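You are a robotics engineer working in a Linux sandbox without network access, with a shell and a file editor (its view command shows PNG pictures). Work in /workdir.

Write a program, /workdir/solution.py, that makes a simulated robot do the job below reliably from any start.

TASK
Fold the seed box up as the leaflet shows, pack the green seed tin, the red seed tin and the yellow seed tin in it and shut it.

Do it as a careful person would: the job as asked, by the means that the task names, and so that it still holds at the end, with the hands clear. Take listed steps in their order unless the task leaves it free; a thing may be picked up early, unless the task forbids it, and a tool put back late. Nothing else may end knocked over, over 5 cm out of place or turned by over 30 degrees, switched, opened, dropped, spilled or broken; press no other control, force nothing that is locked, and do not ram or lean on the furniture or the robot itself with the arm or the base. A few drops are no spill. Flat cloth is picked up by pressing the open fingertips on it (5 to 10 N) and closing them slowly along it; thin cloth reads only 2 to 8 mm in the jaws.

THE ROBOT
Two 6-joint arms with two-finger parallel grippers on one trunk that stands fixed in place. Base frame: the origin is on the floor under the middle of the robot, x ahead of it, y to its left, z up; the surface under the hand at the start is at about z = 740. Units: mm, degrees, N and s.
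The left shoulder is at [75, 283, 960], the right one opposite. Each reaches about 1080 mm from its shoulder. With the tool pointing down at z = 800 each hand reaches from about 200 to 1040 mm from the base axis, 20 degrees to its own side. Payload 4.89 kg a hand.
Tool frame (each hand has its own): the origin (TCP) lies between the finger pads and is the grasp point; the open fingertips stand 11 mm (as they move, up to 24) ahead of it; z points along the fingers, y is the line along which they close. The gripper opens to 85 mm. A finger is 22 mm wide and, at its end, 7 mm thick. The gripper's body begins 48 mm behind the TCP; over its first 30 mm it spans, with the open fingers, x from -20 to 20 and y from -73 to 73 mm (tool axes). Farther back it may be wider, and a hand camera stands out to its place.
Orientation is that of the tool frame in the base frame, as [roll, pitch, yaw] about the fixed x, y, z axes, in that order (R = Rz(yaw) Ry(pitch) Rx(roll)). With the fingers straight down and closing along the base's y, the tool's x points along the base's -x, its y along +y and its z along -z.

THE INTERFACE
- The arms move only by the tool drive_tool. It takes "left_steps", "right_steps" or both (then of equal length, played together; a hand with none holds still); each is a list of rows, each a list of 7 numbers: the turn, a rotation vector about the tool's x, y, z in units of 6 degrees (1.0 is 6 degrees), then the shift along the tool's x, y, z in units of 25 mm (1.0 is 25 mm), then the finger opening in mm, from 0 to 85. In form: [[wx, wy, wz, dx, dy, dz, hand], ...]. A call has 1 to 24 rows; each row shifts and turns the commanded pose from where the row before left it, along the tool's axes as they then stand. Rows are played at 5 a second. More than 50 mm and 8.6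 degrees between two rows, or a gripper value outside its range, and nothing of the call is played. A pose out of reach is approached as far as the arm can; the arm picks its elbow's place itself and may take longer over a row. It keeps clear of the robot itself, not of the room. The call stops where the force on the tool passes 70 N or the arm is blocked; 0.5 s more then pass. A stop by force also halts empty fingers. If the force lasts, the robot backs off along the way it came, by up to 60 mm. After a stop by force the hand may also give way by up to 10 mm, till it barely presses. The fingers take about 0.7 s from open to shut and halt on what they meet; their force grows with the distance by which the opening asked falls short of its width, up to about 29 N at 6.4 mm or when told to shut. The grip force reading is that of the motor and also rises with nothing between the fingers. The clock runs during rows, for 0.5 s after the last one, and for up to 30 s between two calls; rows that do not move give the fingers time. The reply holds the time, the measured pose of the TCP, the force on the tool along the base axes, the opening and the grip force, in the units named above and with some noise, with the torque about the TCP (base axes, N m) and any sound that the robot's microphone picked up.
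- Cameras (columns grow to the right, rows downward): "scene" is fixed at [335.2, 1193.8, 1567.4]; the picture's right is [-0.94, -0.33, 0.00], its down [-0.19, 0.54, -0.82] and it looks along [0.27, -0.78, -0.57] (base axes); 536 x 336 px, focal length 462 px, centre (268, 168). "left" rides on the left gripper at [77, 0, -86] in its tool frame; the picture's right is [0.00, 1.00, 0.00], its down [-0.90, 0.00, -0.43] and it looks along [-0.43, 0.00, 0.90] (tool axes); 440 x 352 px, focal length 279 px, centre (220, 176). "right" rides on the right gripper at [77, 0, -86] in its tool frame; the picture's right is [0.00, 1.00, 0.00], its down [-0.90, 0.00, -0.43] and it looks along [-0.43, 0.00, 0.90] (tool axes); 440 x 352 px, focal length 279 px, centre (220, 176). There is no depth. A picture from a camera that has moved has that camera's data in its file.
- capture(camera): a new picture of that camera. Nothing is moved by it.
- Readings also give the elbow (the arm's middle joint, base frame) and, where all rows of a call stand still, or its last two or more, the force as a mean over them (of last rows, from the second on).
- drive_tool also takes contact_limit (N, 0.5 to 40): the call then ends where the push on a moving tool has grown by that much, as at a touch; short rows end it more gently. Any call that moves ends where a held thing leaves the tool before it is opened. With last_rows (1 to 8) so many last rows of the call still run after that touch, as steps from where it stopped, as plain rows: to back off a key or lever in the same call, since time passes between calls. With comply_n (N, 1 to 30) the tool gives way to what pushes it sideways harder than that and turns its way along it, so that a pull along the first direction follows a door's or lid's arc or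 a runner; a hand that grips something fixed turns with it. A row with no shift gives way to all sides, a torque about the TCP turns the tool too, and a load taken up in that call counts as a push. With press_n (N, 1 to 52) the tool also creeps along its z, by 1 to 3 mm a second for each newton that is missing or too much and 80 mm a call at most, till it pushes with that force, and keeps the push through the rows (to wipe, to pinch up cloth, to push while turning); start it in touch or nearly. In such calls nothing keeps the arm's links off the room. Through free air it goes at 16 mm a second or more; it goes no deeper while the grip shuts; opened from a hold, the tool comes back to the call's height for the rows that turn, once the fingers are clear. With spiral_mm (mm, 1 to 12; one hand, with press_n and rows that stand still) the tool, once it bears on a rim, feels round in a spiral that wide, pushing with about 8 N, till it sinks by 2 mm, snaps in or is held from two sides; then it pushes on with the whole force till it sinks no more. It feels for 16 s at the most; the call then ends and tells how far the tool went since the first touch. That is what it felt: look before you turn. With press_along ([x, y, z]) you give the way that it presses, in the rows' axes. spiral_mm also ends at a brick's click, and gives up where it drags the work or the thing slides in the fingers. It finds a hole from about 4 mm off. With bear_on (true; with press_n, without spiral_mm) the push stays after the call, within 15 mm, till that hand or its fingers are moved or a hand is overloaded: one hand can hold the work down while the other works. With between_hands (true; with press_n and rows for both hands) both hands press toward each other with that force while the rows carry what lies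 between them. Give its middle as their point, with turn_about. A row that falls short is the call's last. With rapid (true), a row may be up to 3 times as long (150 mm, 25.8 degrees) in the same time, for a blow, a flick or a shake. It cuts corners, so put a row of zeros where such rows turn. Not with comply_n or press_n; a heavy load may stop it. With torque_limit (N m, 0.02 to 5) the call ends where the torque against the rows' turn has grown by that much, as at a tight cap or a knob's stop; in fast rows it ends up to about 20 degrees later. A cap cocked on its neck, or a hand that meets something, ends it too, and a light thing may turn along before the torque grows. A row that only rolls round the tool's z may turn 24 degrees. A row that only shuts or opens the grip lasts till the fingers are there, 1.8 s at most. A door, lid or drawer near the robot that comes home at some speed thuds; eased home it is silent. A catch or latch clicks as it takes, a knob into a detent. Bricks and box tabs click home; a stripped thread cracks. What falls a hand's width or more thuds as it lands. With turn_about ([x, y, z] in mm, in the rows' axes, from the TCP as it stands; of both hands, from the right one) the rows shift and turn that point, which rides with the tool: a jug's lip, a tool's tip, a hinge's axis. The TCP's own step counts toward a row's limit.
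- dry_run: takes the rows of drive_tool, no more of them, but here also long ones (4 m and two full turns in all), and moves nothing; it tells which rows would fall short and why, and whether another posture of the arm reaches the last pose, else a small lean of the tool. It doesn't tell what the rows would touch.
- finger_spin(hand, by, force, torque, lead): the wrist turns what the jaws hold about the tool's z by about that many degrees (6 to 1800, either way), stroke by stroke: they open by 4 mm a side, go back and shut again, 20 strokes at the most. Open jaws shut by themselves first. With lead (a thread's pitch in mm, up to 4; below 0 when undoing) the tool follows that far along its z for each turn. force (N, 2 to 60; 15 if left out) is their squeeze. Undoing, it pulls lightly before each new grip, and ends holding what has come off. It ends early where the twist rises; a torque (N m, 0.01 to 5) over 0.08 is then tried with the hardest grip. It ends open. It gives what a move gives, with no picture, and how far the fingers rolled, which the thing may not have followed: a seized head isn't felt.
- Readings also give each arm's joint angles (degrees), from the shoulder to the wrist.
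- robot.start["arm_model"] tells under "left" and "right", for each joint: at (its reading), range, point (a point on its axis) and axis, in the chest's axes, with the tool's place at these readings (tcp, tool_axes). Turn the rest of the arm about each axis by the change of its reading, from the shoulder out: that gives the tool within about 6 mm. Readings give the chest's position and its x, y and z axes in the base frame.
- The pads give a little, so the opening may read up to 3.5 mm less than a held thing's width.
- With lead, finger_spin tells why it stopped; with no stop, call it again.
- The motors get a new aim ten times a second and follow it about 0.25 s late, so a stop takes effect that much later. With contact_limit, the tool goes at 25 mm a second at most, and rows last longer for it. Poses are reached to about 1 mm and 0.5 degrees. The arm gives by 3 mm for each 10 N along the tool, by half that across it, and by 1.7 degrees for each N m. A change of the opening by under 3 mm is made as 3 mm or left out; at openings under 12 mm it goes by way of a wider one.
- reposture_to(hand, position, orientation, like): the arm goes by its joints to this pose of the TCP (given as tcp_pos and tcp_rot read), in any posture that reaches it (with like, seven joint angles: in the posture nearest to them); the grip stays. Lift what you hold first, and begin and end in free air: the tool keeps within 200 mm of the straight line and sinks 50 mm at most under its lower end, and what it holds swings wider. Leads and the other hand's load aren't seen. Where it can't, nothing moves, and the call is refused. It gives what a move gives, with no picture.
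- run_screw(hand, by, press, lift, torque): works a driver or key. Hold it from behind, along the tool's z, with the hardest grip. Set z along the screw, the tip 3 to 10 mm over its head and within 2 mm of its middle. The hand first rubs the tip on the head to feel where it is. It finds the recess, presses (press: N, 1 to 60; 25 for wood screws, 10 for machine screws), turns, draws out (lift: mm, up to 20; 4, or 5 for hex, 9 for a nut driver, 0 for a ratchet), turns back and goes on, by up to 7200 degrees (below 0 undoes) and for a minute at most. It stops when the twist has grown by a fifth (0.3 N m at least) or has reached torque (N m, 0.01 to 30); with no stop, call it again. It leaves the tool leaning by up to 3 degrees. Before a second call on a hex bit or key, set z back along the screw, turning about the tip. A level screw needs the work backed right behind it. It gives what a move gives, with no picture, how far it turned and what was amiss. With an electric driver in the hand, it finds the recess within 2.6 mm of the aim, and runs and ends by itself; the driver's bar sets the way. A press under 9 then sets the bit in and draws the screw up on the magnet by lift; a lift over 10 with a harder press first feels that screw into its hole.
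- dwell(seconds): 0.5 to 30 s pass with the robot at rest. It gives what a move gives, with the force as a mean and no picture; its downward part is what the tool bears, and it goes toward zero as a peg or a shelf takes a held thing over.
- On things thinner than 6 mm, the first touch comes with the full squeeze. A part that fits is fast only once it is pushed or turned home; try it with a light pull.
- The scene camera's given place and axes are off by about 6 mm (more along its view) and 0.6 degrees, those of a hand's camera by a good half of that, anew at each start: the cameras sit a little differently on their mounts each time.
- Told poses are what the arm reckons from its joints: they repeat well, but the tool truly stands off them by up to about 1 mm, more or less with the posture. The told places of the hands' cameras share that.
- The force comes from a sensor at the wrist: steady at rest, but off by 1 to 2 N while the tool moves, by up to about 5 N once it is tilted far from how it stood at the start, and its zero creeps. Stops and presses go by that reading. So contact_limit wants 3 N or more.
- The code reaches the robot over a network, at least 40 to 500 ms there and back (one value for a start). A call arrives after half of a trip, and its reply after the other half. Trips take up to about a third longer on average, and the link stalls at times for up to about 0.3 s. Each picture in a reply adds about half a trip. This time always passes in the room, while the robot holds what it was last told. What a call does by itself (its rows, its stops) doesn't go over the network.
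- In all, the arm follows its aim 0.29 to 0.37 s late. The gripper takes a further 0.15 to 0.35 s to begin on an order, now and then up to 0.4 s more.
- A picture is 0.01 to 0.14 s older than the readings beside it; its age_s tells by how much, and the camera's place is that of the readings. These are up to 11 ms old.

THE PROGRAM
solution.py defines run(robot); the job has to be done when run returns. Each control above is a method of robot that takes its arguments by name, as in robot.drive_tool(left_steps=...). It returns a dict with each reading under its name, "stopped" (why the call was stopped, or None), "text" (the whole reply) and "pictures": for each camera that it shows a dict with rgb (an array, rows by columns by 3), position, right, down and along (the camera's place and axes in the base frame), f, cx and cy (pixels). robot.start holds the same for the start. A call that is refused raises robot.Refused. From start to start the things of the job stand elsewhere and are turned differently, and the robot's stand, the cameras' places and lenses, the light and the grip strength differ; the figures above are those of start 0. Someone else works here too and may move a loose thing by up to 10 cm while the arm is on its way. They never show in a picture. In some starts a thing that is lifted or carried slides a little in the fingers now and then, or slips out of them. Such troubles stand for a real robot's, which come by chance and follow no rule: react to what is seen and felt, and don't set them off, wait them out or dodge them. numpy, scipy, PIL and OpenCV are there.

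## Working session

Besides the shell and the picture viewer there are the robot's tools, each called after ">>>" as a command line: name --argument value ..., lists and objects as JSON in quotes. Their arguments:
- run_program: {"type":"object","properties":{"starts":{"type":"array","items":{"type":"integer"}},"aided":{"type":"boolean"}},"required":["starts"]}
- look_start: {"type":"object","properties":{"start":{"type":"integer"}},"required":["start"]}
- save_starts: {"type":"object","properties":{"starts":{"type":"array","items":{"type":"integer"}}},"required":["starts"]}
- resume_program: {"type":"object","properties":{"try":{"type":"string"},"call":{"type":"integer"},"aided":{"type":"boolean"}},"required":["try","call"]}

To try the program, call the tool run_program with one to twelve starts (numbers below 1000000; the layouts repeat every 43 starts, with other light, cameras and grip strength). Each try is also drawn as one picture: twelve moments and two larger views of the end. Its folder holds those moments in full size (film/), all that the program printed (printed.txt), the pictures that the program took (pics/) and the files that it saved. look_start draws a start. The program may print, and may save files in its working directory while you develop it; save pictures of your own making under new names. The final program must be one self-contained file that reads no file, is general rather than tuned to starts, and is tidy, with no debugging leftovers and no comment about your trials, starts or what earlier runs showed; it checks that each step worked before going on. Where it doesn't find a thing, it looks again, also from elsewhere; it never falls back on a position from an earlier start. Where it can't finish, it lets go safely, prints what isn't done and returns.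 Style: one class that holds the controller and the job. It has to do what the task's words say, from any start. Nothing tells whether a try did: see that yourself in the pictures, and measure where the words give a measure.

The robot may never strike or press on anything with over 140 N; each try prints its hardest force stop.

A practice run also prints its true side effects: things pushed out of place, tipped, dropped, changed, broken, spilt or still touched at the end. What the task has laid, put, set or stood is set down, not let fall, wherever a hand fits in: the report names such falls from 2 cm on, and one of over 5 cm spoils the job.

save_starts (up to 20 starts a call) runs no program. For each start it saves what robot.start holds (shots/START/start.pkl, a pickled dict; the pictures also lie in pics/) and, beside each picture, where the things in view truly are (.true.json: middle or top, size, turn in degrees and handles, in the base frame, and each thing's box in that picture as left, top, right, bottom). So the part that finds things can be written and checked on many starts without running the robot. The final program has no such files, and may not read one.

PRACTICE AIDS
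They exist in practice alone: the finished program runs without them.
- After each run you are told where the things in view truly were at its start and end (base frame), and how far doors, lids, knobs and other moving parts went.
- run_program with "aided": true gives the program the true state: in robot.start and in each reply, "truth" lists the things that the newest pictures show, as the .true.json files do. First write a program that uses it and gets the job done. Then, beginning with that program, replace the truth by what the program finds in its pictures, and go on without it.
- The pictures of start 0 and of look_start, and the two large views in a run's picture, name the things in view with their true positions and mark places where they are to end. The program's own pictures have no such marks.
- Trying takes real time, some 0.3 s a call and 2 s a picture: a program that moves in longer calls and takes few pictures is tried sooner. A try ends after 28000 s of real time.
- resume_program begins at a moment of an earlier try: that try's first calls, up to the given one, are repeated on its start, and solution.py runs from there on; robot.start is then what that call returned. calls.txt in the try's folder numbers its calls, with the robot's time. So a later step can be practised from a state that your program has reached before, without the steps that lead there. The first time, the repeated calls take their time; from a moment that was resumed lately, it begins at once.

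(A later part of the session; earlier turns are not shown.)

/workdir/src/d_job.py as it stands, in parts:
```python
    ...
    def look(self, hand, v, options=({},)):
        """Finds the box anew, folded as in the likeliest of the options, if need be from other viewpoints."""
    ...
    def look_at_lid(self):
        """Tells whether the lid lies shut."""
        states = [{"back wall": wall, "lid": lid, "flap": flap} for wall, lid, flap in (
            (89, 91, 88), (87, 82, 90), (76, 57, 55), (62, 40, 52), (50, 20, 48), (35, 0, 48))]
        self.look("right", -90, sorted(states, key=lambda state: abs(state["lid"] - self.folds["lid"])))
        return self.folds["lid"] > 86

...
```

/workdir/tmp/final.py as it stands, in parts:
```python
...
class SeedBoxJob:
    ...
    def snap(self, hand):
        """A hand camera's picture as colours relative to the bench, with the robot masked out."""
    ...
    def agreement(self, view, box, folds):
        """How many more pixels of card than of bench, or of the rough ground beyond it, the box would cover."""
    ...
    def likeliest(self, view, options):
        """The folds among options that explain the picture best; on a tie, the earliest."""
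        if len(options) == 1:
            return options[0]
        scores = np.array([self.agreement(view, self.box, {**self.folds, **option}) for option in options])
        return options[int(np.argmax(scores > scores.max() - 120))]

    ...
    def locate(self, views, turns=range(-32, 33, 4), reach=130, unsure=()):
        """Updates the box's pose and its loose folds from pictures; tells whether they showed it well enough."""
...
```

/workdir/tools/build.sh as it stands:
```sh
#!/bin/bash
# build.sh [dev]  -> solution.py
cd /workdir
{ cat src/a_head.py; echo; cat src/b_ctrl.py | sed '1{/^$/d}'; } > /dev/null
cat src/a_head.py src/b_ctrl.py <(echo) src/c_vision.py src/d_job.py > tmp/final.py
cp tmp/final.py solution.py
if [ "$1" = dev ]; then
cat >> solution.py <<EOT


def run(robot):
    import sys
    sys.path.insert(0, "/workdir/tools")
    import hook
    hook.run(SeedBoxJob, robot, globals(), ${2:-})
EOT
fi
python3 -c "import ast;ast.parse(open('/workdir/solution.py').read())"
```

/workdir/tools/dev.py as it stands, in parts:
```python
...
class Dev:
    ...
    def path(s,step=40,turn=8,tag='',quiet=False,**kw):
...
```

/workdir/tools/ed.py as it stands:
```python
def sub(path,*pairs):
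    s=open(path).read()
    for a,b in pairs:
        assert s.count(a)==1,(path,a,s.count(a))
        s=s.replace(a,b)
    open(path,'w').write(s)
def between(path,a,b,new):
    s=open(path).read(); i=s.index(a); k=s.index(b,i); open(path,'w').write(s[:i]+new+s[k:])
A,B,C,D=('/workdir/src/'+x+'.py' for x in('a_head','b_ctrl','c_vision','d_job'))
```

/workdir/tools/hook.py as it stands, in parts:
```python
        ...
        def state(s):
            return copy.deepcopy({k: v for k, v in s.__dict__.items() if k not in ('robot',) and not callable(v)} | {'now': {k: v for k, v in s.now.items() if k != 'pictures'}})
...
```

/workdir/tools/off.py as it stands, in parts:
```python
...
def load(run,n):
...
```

View /workdir/runs/068_start78/film.png

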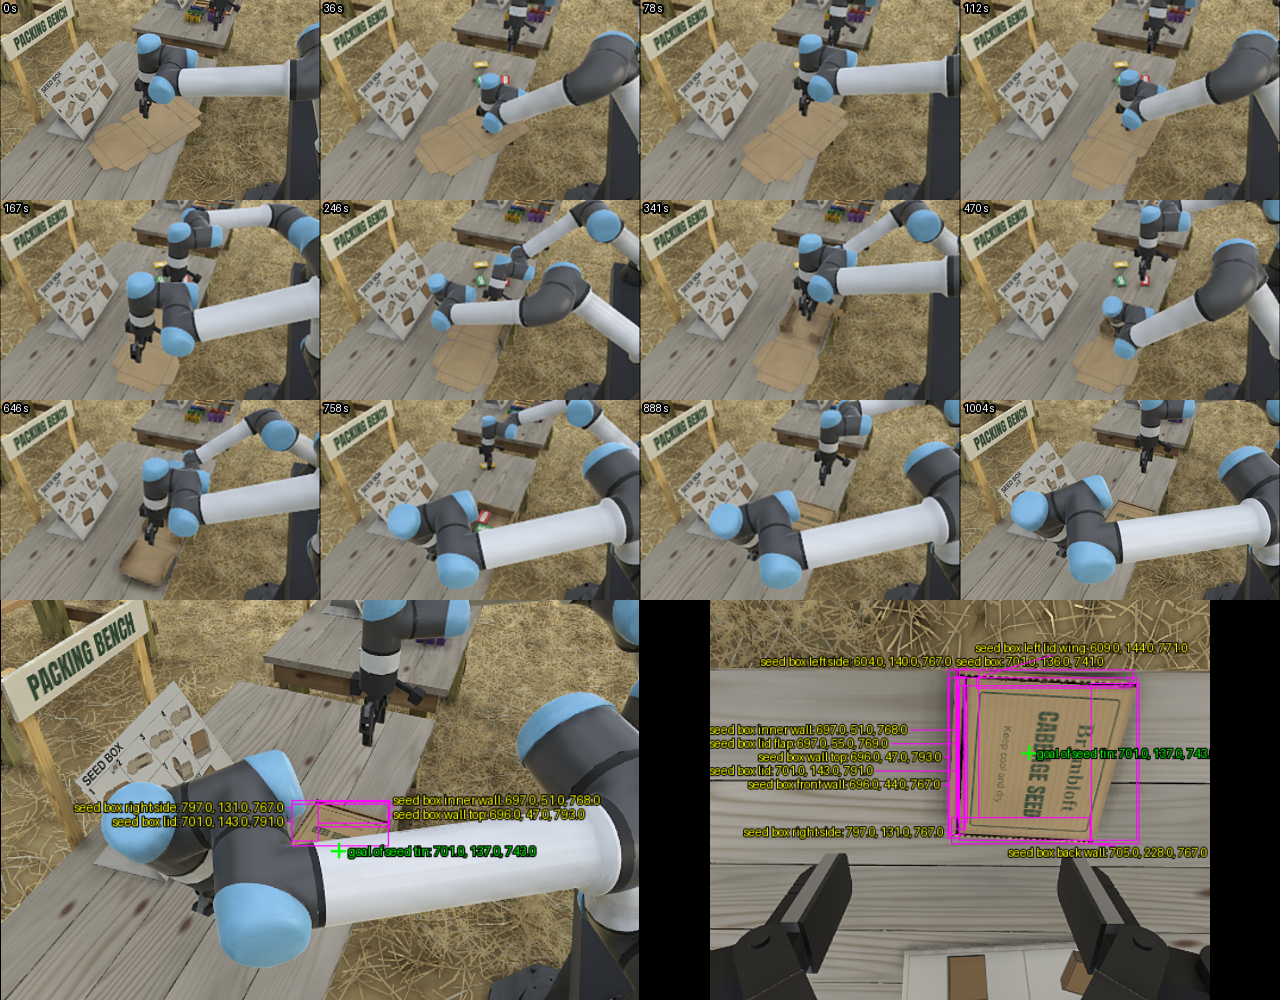

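```bash
cd /workdir; d=runs/068_start78; sed -n 339,366p $d/calls.txt | awk '{printf "%s:%s ",$1,$2}'; echo; tail -28 runs/068_start72/calls.txt | awk '{printf "%s:%s ",$1,$2}'; echo; python3 - <<'EOF'
from PIL import Image
d='/workdir/runs/068_start78/pics/'
ims=[Image.open(d+f'{n}_right.png') for n in (390,417,443,496)]
W=Image.new('RGB',(880,704))
for i,m in enumerate(ims): W.paste(m,((i%2)*440,(i//2)*352))
W.save('/workdir/tmp/m.png')
EOF
cat $d/pics/417_right.json | head -c 600
```

```text
339:776.0 340:778.9 341:780.6 342:782.7 343:784.4 344:786.8 345:791.5 346:793.6 347:795.5 348:797.2 349:799.6 350:801.3 351:804.2 352:807.1 353:809.5 354:811.4 355:813.6 356:815.0 357:817.0 358:818.7 359:820.5 360:823.2 361:825.3 362:829.0 363:830.9 364:832.8 365:833.1 366:835.2 
306:743.7 307:744.1 308:747.2 309:749.0 310:751.2 311:753.0 312:755.5 313:760.3 314:762.6 315:764.6 316:766.4 317:768.1 318:769.9 319:773.0 320:776.2 321:778.4 322:781.1 323:783.9 324:785.3 325:786.5 326:788.4 327:790.2 328:793.0 329:795.2 330:798.8 331:800.9 332:802.9 333:803.3 
{"position": [583.6, 54.7, 1059.9], "right": [0.001, 1.0, -0.0055], "down": [0.9029, 0.0015, 0.4298], "along": [0.4298, -0.0054, -0.9029], "f": 279.4, "cx": 220.0, "cy": 176.0, "age_s": 0.074}
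```

View /workdir/tmp/m.png

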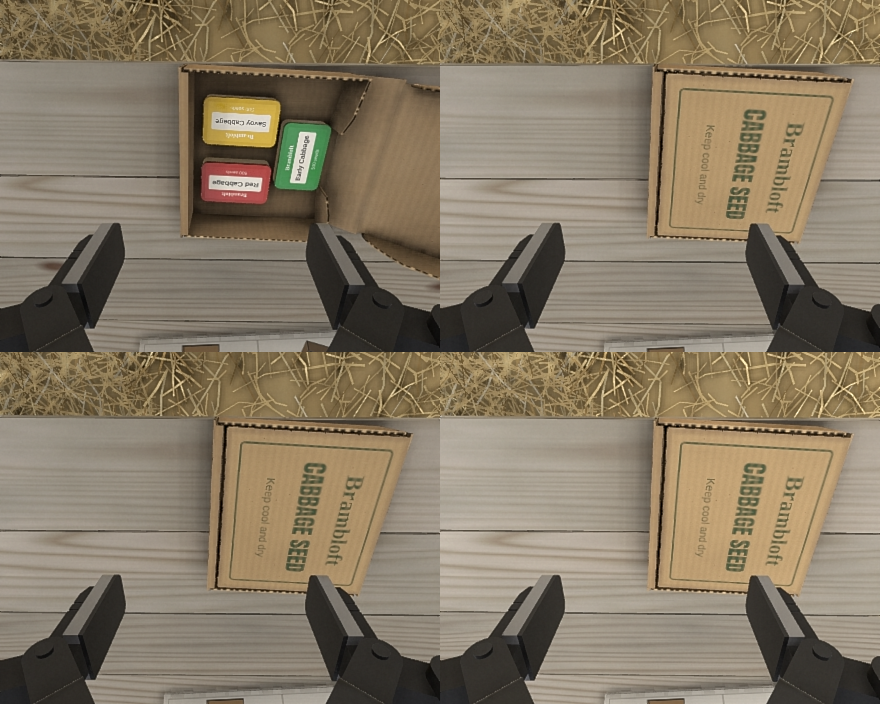

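```bash
cd /workdir; cat > tmp/lid_check.py <<'EOF'
import sys, json, glob, pickle, numpy as np
from PIL import Image
np.set_printoptions(precision=1,suppress=True)
G={}; exec(open('/workdir/tmp/final.py').read(),G); Job=G['SeedBoxJob']
from scipy.spatial.transform import Rotation as Rot
def check(run,pic,box,front,verbose=True):
    st=pickle.load(open('/workdir/shots/0/start.pkl','rb'))
    class R:
        start=st
        def capture(s,camera):
            j=json.load(open(s.p[:-4]+'.json')); j={k:(np.array(v) if isinstance(v,list) else v) for k,v in j.items()}
            j['rgb']=np.array(Image.open(s.p).convert('RGB'))
            cam=np.column_stack([j['right'],j['down'],j['along']]); M=np.column_stack([[0,1,0],[-.9,0,-.43],[-.43,0,.9]]); M=M/np.linalg.norm(M,axis=0)
            T=cam@M.T; tcp=j['position']-T@[77,0,-86]
            return dict(text='',pictures={camera:j},right_tcp_pos=tcp,right_tcp_rot=Rot.from_matrix(T).as_euler('xyz',degrees=True),left_tcp_pos=np.array([box[0],box[1]+380,1030.]),left_tcp_rot=[-210,0,180])
    r=R(); j=Job(r); j.bench_front,j.bench_end=front,-450
    pics=sorted(glob.glob(run+'/pics/*_right.png'))
    r.p=pics[1] if '000' in pics[0][-14:] else pics[0]; j.snap('right')
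    r.p=pic; v=j.snap('right'); j.box=np.array(box,float)
    j.folds.update(G['LOCKED']); j.folds.update({'near back ear':98,'far back ear':98,'near wing':94,'far wing':94,'back wall':35,'lid':91,'flap':47})
    states=[{"back wall": wall, "lid": lid, "flap": flap} for wall, lid, flap in ((89, 91, 88), (87, 82, 90), (76, 57, 55), (62, 40, 52), (50, 20, 48), (35, 0, 48))]
    sc=[j.agreement(v,j.box,{**j.folds,**s}) for s in states]
    o=j.likeliest(v,states); j.folds.update(o); ok=j.locate([v],unsure=o)
    print(pic[-22:],np.array(sc).round(),ok,j.box,{k:round(j.folds[k],1) for k in o})
    return j,v
if __name__=='__main__':
    for n in (417,443,470,496):
        for b in ((701,136,-3),(704,140,-2),(698,142,-1)):
            check('/workdir/runs/068_start78',f'/workdir/runs/068_start78/pics/{n}_right.png',b,600)
EOF
python3 tmp/lid_check.py
```

```text
t78/pics/417_right.png [26778. 25560. 19267. 16912. 17373. 18497.] True [696.3 134.   -2.7] {'back wall': np.float64(91.4), 'lid': np.float64(86.4), 'flap': np.float64(88.0)}
t78/pics/417_right.png [25454. 24245. 18230. 16237. 16790. 17911.] True [696.5 133.9  -2.7] {'back wall': np.float64(91.6), 'lid': np.float64(76.5), 'flap': np.float64(88.0)}
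t78/pics/417_right.png [24781. 23582. 17888. 15732. 16610. 17946.] True [696.7 134.   -2.7] {'back wall': np.float64(91.5), 'lid': np.float64(86.0), 'flap': np.float64(88.0)}
t78/pics/443_right.png [26270. 25097. 19134. 16417. 16845. 17947.] True [696.5 133.6  -2.8] {'back wall': np.float64(91.2), 'lid': np.float64(86.7), 'flap': np.float64(88.0)}
t78/pics/443_right.png [24963. 23801. 18095. 15742. 16273. 17370.] True [697.3 133.6  -2.7] {'back wall': np.float64(91.4), 'lid': np.float64(80.9), 'flap': np.float64(88.0)}
t78/pics/443_right.png [24332. 23180. 17762. 15274. 16116. 17447.] True [696.8 133.6  -2.8] {'back wall': np.float64(91.2), 'lid': np.float64(86.3), 'flap': np.float64(88.0)}
t78/pics/470_right.png [26168. 24965. 18811. 16488. 16933. 18009.] True [696.1 133.4  -2.7] {'back wall': np.float64(91.6), 'lid': np.float64(73.3), 'flap': np.float64(88.0)}
t78/pics/470_right.png [24809. 23621. 17761. 15789. 16321. 17400.] True [696.  133.4  -2.7] {'back wall': np.float64(91.5), 'lid': np.float64(86.2), 'flap': np.float64(88.0)}
t78/pics/470_right.png [24253. 23074. 17496. 15386. 16238. 17545.] True [696.5 133.3  -2.7] {'back wall': np.float64(91.4), 'lid': np.float64(86.1), 'flap': np.float64(88.0)}
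t78/pics/496_right.png [26025. 24839. 18766. 16375. 16819. 17896.] True [696.3 133.   -2.7] {'back wall': np.float64(91.6), 'lid': np.float64(77.9), 'flap': np.float64(88.0)}
t78/pics/496_right.png [24678. 23502. 17758. 15715. 16241. 17324.] True [696.3 133.   -2.7] {'back wall': np.float64(91.4), 'lid': np.float64(86.2), 'flap': np.float64(88.0)}
t78/pics/496_right.png [24081. 22907. 17403. 15246. 16096. 17400.] True [696.8 133.   -2.7] {'back wall': np.float64(91.5), 'lid': np.float64(86.0), 'flap': np.float64(79.7)}
```

```bash
cd /workdir; for f in runs/0[45]*/log.txt runs/06*/log.txt; do grep -A4 "look<look_at_lid CAP" $f 2>/dev/null | grep -E "fit|likeliest|== shut" | cut -c1-110 | tr -s ' ' | tr '\n' ';' | sed "s|^|${f:5:11} |" | sed -E 's/fit \([^)]*\)//g; s/err\([^)]*\)//g'; echo; done | grep -v '^$' | cut -c1-200 | tail -34
```

```text
045_start56   m180 s0.98  BW=85 L=94 F=88 NW=93 NBE=101 FW=92 FBE=100; == shut_lid() -> True;
045_start58   m164 s0.98  BW=85 L=94 F=88 NW=92 NBE=103 FW=96 FBE=100; == shut_lid() -> True;
045_start60   m172 s0.98  BW=85 L=93 F=88 NW=92 NBE=103 FW=92 FBE=99; == shut_lid() -> True;
045_start61   m155 s0.98  BW=82 L=95 F=88 NW=92 NBE=101 FW=94 FBE=98; == shut_lid() -> True;
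045_start62   m159 s1.00  BW=84 L=93 F=88 NW=92 NBE=101 FW=92 FBE=100; == shut_lid() -> True;
046_start62   m142 s0.99  BW=85 L=93 F=88 NW=93 NBE=101 FW=95 FBE=100; == shut_lid() -> True;
047_start62   m141 s1.00  BW=85 L=93 F=88 NW=93 NBE=101 FW=95 FBE=100; == shut_lid() -> True;
053_start44   m142 s1.00  BW=84 L=94 F=88 NW=93 NBE=101 FW=95 FBE=99; == shut_lid() -> True;
053_start46   m172 s0.98  BW=84 L=94 F=88 NW=93 NBE=101 FW=96 FBE=98; == shut_lid() -> True;
053_start48   m139 s0.98  BW=84 L=93 F=88 NW=93 NBE=103 FW=96 FBE=100; == shut_lid() -> True;
053_start50  likeliest 1 [87, 82, 90];  m124 s0.77  BW=82 L=84 F=58 NW=92 NBE=101 FW=96 FBE=98; == shut_lid() -> False; likeliest 3 [62, 40, 52];  m210 s1.00  BW=84 L=94 F=88 NW=92 NBE=101 FW=96 FBE=9
056_start50   m180 s1.00  BW=83 L=94 F=88 NW=92 NBE=101 FW=96 FBE=98;
057_start50   m177 s0.98  BW=84 L=86 F=88 NW=92 NBE=101 FW=96 FBE=98;
058_start50   m137 s1.00  BW=84 L=94 F=88 NW=92 NBE=101 FW=96 FBE=98;
059_start43   m168 s1.00  BW=85 L=93 F=88 NW=93 NBE=103 FW=97 FBE=101; == shut_lid() -> True;
059_start45   m145 s0.99  BW=84 L=93 F=88 NW=93 NBE=101 FW=93 FBE=100; == shut_lid() -> True;
059_start47   m128 s0.96  BW=84 L=94 F=88 NW=93 NBE=101 FW=94 FBE=101; == shut_lid() -> True;
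059_start49   m140 s0.99  BW=84 L=94 F=88 NW=92 NBE=103 FW=93 FBE=99; == shut_lid() -> True;
059_start51   m168 s0.98  BW=83 L=94 F=88 NW=92 NBE=103 FW=100 FBE=98; == shut_lid() -> True;
059_start52   m181 s1.00  BW=84 L=94 F=88 NW=93 NBE=103 FW=94 FBE=99; == shut_lid() -> True;
059_start54   m144 s0.99  BW=84 L=94 F=88 NW=93 NBE=103 FW=96 FBE=100; == shut_lid() -> True;
059_start55   m175 s1.00  BW=84 L=94 F=88 NW=93 NBE=103 FW=99 FBE=99; == shut_lid() -> True;
060_start57   m180 s1.00  BW=85 L=93 F=88 NW=93 NBE=103 FW=96 FBE=99; == shut_lid() -> True;
060_start59   m158 s0.98  BW=83 L=94 F=88 NW=93 NBE=101 FW=97 FBE=98; == shut_lid() -> True;
060_start86   m177 s0.96  BW=86 L=93 F=88 NW=93 NBE=103 FW=96 FBE=100; == shut_lid() -> True;
060_start87   m139 s0.99  BW=83 L=94 F=88 NW=93 NBE=103 FW=92 FBE=98; == shut_lid() -> True;
060_start88   m134 s0.99  BW=84 L=94 F=88 NW=94 NBE=103 FW=96 FBE=100; == shut_lid() -> True;
060_start89   m182 s1.00  BW=85 L=93 F=88 NW=92 NBE=105 FW=99 FBE=97; == shut_lid() -> True;
060_start90   m179 s0.98  BW=84 L=93 F=88 NW=92 NBE=101 FW=93 FBE=100; == shut_lid() -> True;
060_start91   m162 s0.99  BW=84 L=94 F=88 NW=92 NBE=101 FW=97 FBE=100; == shut_lid() -> True;
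060_start92   m141 s1.00  BW=84 L=93 F=88 NW=93 NBE=103 FW=90 FBE=99; == shut_lid() -> True;
060_start93   m177 s0.99  BW=84 L=93 F=88 NW=93 NBE=103 FW=98 FBE=100; == shut_lid() -> True;
060_start94   m147 s0.88  BW=86 L=93 F=88 NW=92 NBE=105 FW=95 FBE=103; == shut_lid() -> True;
060_start95   m163 s0.99  BW=85 L=93 F=88 NW=94 NBE=105 FW=99 FBE=100; == shut_lid() -> True;
```

```bash
cd /workdir; ls tools; grep -l "v\*\|v{" tools/*.py tmp/*.py 2>/dev/null; sed -n 1,40p tools/replay.py 2>/dev/null
```

```text
__pycache__
boxm.py
build.sh
col.py
comp.py
dev.py
ed.py
geo.py
hook.py
last.sh
lg.sh
lga.sh
lgp.sh
mock.py
model.py
mont.py
off.py
ortho.py
prims.py
reach.py
recal.py
vt1.py
tools/boxm.py
tools/hook.py
tools/off.py
tools/prims.py
tools/recal.py
tmp/q4.py
tmp/q5.py
```

```bash
cd /workdir; cat tools/off.py | head -50
```

```text
"""offline access to the views of a dev run"""
import sys, glob, pickle, json, os
sys.path.insert(0,'/workdir/tools')
import numpy as np, cv2
from PIL import Image
from boxm import true_frame
np.set_printoptions(precision=2,suppress=True,linewidth=200)
G={}; exec(compile(open('/workdir/tmp/final.py').read(),'solution.py','exec'),G); Job=G['SeedBoxJob']
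def calls(run): return sorted(int(os.path.basename(p)[1:4]) for p in glob.glob(f'/workdir/runs/{run}/v[0-9]*.pkl'))
def load(run,n):
    d=pickle.load(open(f'/workdir/runs/{run}/v{n:03d}.pkl','rb')); h=d['hand']
    C=calls(run); p=sorted(glob.glob(f'/workdir/runs/{run}/pics/*.json'))[C.index(n)-len(C)][:-5]; pic=json.load(open(p+'.json')); pic['rgb']=np.array(Image.open(p+'.png').convert('RGB'))
    j=Job.__new__(Job); j.__dict__.update(d['state']); j.call=lambda *a,**k:{'pictures':{h:pic}}
    v=j.snap(h); v.rgb=pic['rgb']; v.where=d['where']; v.n=n; v.ttins=d['ttins']; v.truth=d['truth']
    try: v.tb=np.array(true_frame(d['truth']))
    except Exception: v.tb=None
    ren=lambda k:k.replace('left','near').replace('right','far').replace('lid wing','wing').replace('lid flap','flap')
    v.tf={ren(k):x['now'] for k,x in d['truth'].items() if 'now' in x}
    return j,v
def draw(j,v,box=None,folds=None,scale=2,gain=8):
    box=j.box if box is None else box; folds=j.folds if folds is None else folds
    im=cv2.resize(v.rgb,None,fx=scale,fy=scale,interpolation=cv2.INTER_CUBIC); placed=j.place_panels(box,folds)
    m=cv2.resize((~v.clear).astype(np.uint8),None,fx=scale,fy=scale,interpolation=cv2.INTER_NEAREST)>0; im[m]=im[m]*0.7+np.array([0,0,50])
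    P=lambda p:tuple(int(round(c)) for c in (np.clip(p,-5e3,5e3)+0.5)*scale-0.5)
    for name,(R,t) in placed.items():
        pts=np.array([(u,w,3) for u,w in G['PANELS'][name][3]])@R.T+t; px,dep=j.project(v,pts)
        if dep.min()>20:
            for a,b in zip(px,np.roll(px,-1,0)): cv2.line(im,P(a),P(b),(0,255,255),1)
    tr=j.trace_edges(v,placed,6)
    if tr:
        for nm,sp,nr,px in zip(tr.names,tr.spots,tr.normals,tr.pixels):
            R,t=placed[nm]; q=j.project(v,R@sp+t)[0]; r=(px-q)@nr
            cv2.line(im,P(q),P(q+nr*r*gain),(255,0,0),1); cv2.circle(im,P(px),1,(255,255,0),-1)
    cv2.putText(im,f'{v.n} {v.hand} {v.where}',(4,14),0,0.5,(255,255,0),1)
    return im
def sheet(ims,cols=2,out='/workdir/tmp/m.png'):
    while len(ims)%cols: ims.append(0*ims[0])
    Image.fromarray(np.vstack([np.hstack(ims[i:i+cols]) for i in range(0,len(ims),cols)])).save(out)
```

```bash
cd /workdir; cat > tmp/lid2.py <<'EOF'
import sys; sys.path.insert(0,'/workdir/tools')
from off import *
S=[{"back wall": wall, "lid": lid, "flap": flap} for wall, lid, flap in ((89, 91, 88), (87, 82, 90), (76, 57, 55), (62, 40, 52), (50, 20, 48), (35, 0, 48))]
for p in sorted(glob.glob('/workdir/runs/0[3-6]*/v[0-9]*.pkl')):
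    d=pickle.load(open(p,'rb'))
    if 'look_at_lid' not in d['where']: continue
    run=p.split('/')[-2]; n=int(p[-7:-4])
    try: j,v=load(run,n)
    except Exception as e: continue
    j.height_errors=getattr(j,'height_errors',{})
    s0=np.array([j.agreement(v,j.box,{**j.folds,**s}) for s in S])
    o=j.likeliest(v,sorted(S,key=lambda s:abs(s['lid']-j.folds['lid']))); j.folds.update(o); ok=j.locate([v],unsure=o)
    s1=np.array([j.agreement(v,j.box,{**j.folds,**s}) for s in S])
    print(run[:3],run[9:],n,'true',round(v.tf.get('lid',-1)),'fit',round(j.folds['back wall']),round(j.folds['lid']),ok,'before',int(s0[0]-s0[1:].max()),'after',int(s1[0]-s1[1:].max()))
EOF
python3 tmp/lid2.py 2>&1 | awk '{printf "%s | ", $0; if (NR%2==0) print ""}' | tail -40
```

```text
031 10 319 true 93 fit 82 95 True before 971 after 599 | 033 11 305 true 93 fit 83 94 True before 644 after 622 | 
033 17 319 true 93 fit 84 93 True before 469 after 465 | 033 5 317 true 92 fit 84 93 True before 887 after 598 | 
035 1 287 true 93 fit 85 93 True before 614 after 613 | 035 12 356 true 93 fit 84 94 True before 975 after 655 | 
035 13 337 true 93 fit 86 93 True before 1180 after 658 | 035 6 314 true 92 fit 85 93 True before 1065 after 653 | 
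035 7 300 true 93 fit 84 93 True before 964 after 622 | 036 0 289 true 92 fit 84 93 True before 666 after 585 | 
036 2 309 true 93 fit 85 93 True before 960 after 598 | 036 3 299 true 93 fit 84 94 True before 938 after 658 | 
036 4 311 true 93 fit 85 93 True before 1115 after 724 | 036 8 307 true 93 fit 84 94 True before 1101 after 601 | 
036 9 292 true 93 fit 84 94 True before 933 after 682 | 039 14 303 true 93 fit 84 93 True before 1218 after 673 | 
039 16 294 true 93 fit 84 93 True before 649 after 547 | 039 5 344 true 92 fit 84 94 True before 897 after 569 | 
045 53 366 true 93 fit 84 94 True before 1176 after 607 | 045 56 332 true 94 fit 85 94 True before 730 after 722 | 
045 58 292 true 93 fit 85 94 True before 648 after 578 | 045 60 327 true 93 fit 85 93 True before 780 after 591 | 
045 61 414 true 94 fit 82 95 True before 505 after 538 | 045 62 294 true 93 fit 84 93 True before 1149 after 643 | 
046 62 489 true 93 fit 85 93 True before 1099 after 602 | 047 62 478 true 93 fit 85 93 True before 1115 after 599 | 
053 44 292 true 92 fit 84 94 True before 1187 after 636 | 053 46 316 true 93 fit 84 94 True before 1019 after 631 | 
053 48 317 true 93 fit 84 93 True before 1021 after 660 | 053 50 313 true 80 fit 83 82 True before -877 after -1153 | 
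053 50 340 true 53 fit 50 47 True before -6584 after -6774 | 053 50 367 true 93 fit 84 94 True before 1082 after 691 | 
056 50 314 true 93 fit 83 94 True before 707 after 698 | 057 50 322 true 93 fit 84 86 True before 800 after 677 | 
058 50 314 true 93 fit 84 94 True before 1232 after 706 | 059 43 308 true 93 fit 85 93 True before 545 after 491 | 
059 45 343 true 92 fit 84 93 True before 763 after 633 | 059 47 321 true 93 fit 84 94 True before 708 after 548 | 
059 49 332 true 93 fit 84 94 True before 1158 after 715 | 059 51 310 true 93 fit 83 94 True before 544 after 498 | 
059 52 311 true 93 fit 84 94 True before 1237 after 655 | 059 54 322 true 93 fit 84 94 True before 856 after 608 | 
059 55 355 true 93 fit 84 94 True before 1128 after 643 | 060 57 335 true 93 fit 85 93 True before 1096 after 641 | 
060 59 303 true 93 fit 83 94 True before 743 after 564 | 060 86 305 true 93 fit 86 93 True before 1154 after 653 | 
060 87 299 true 93 fit 83 94 True before 892 after 678 | 060 88 325 true 93 fit 84 94 True before 677 after 564 | 
060 89 332 true 93 fit 85 93 True before 1090 after 614 | 060 90 321 true 93 fit 84 93 True before 949 after 636 | 
060 91 326 true 93 fit 84 94 True before 931 after 618 | 060 92 432 true 93 fit 84 93 True before 1201 after 687 | 
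060 93 358 true 93 fit 84 93 True before 1031 after 515 | 060 94 325 true 93 fit 86 93 True before 1071 after 659 | 
060 95 310 true 93 fit 85 93 True before 1103 after 721 | 
```

```bash
cd /workdir; cat > tmp/e5.py <<'EOF'
import sys; sys.path.insert(0,'/workdir/tools')
from ed import *
sub(D,('''        self.look("right", -90, sorted(states, key=lambda state: abs(state["lid"] - self.folds["lid"])))
''','''        view = self.look("right", -90, sorted(states, key=lambda state: abs(state["lid"] - self.folds["lid"])))
        self.folds.update(self.likeliest(view, states))
'''))
EOF
python3 tmp/e5.py; tools/build.sh; cat > tools/tins.py <<'EOF'
"""montage of each try's second-last picture, and call statistics"""
import sys, glob
from PIL import Image, ImageDraw
runs=[d for a in sys.argv[1:] for d in sorted(glob.glob(f'/workdir/runs/{a}_start*'))]
W=Image.new('RGB',(250*6,200*((len(runs)+5)//6)))
for i,d in enumerate(runs):
    p=sorted(glob.glob(d+'/pics/*.png'))
    m=Image.open(p[-2]).convert('RGB').crop((130,40,400,256)).resize((250,200)); ImageDraw.Draw(m).text((3,3),d.split('/')[-1],fill=(255,255,0))
    W.paste(m,((i%6)*250,(i//6)*200))
W.save('/workdir/tmp/m.png')
EOF
python3 tools/tins.py 068 062
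```

```text
(no output)
```

View /workdir/tmp/m.png

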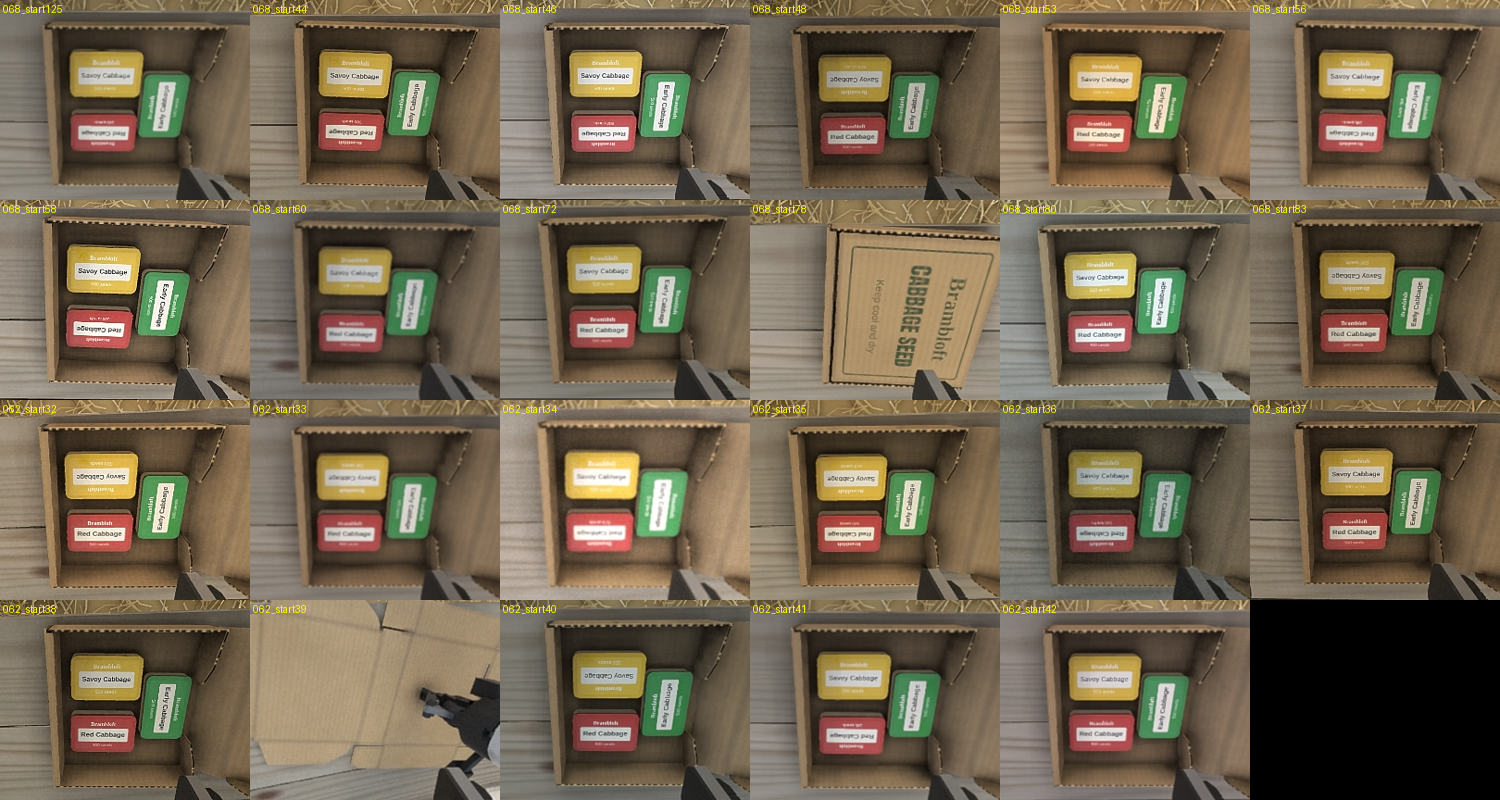

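```bash
cd /workdir && ls && wc -l solution.py && diff solution.py tmp/final.py && echo same && diff solution.py bak/solution_068.py
```

```text
bak
exp
pics
runs
shots
solution.py
src
start0
tmp
tools
1455 solution.py
same
1402,1403c1402
<         view = self.look("right", -90, sorted(states, key=lambda state: abs(state["lid"] - self.folds["lid"])))
<         self.folds.update(self.likeliest(view, states))
---
>         self.look("right", -90, sorted(states, key=lambda state: abs(state["lid"] - self.folds["lid"])))
```

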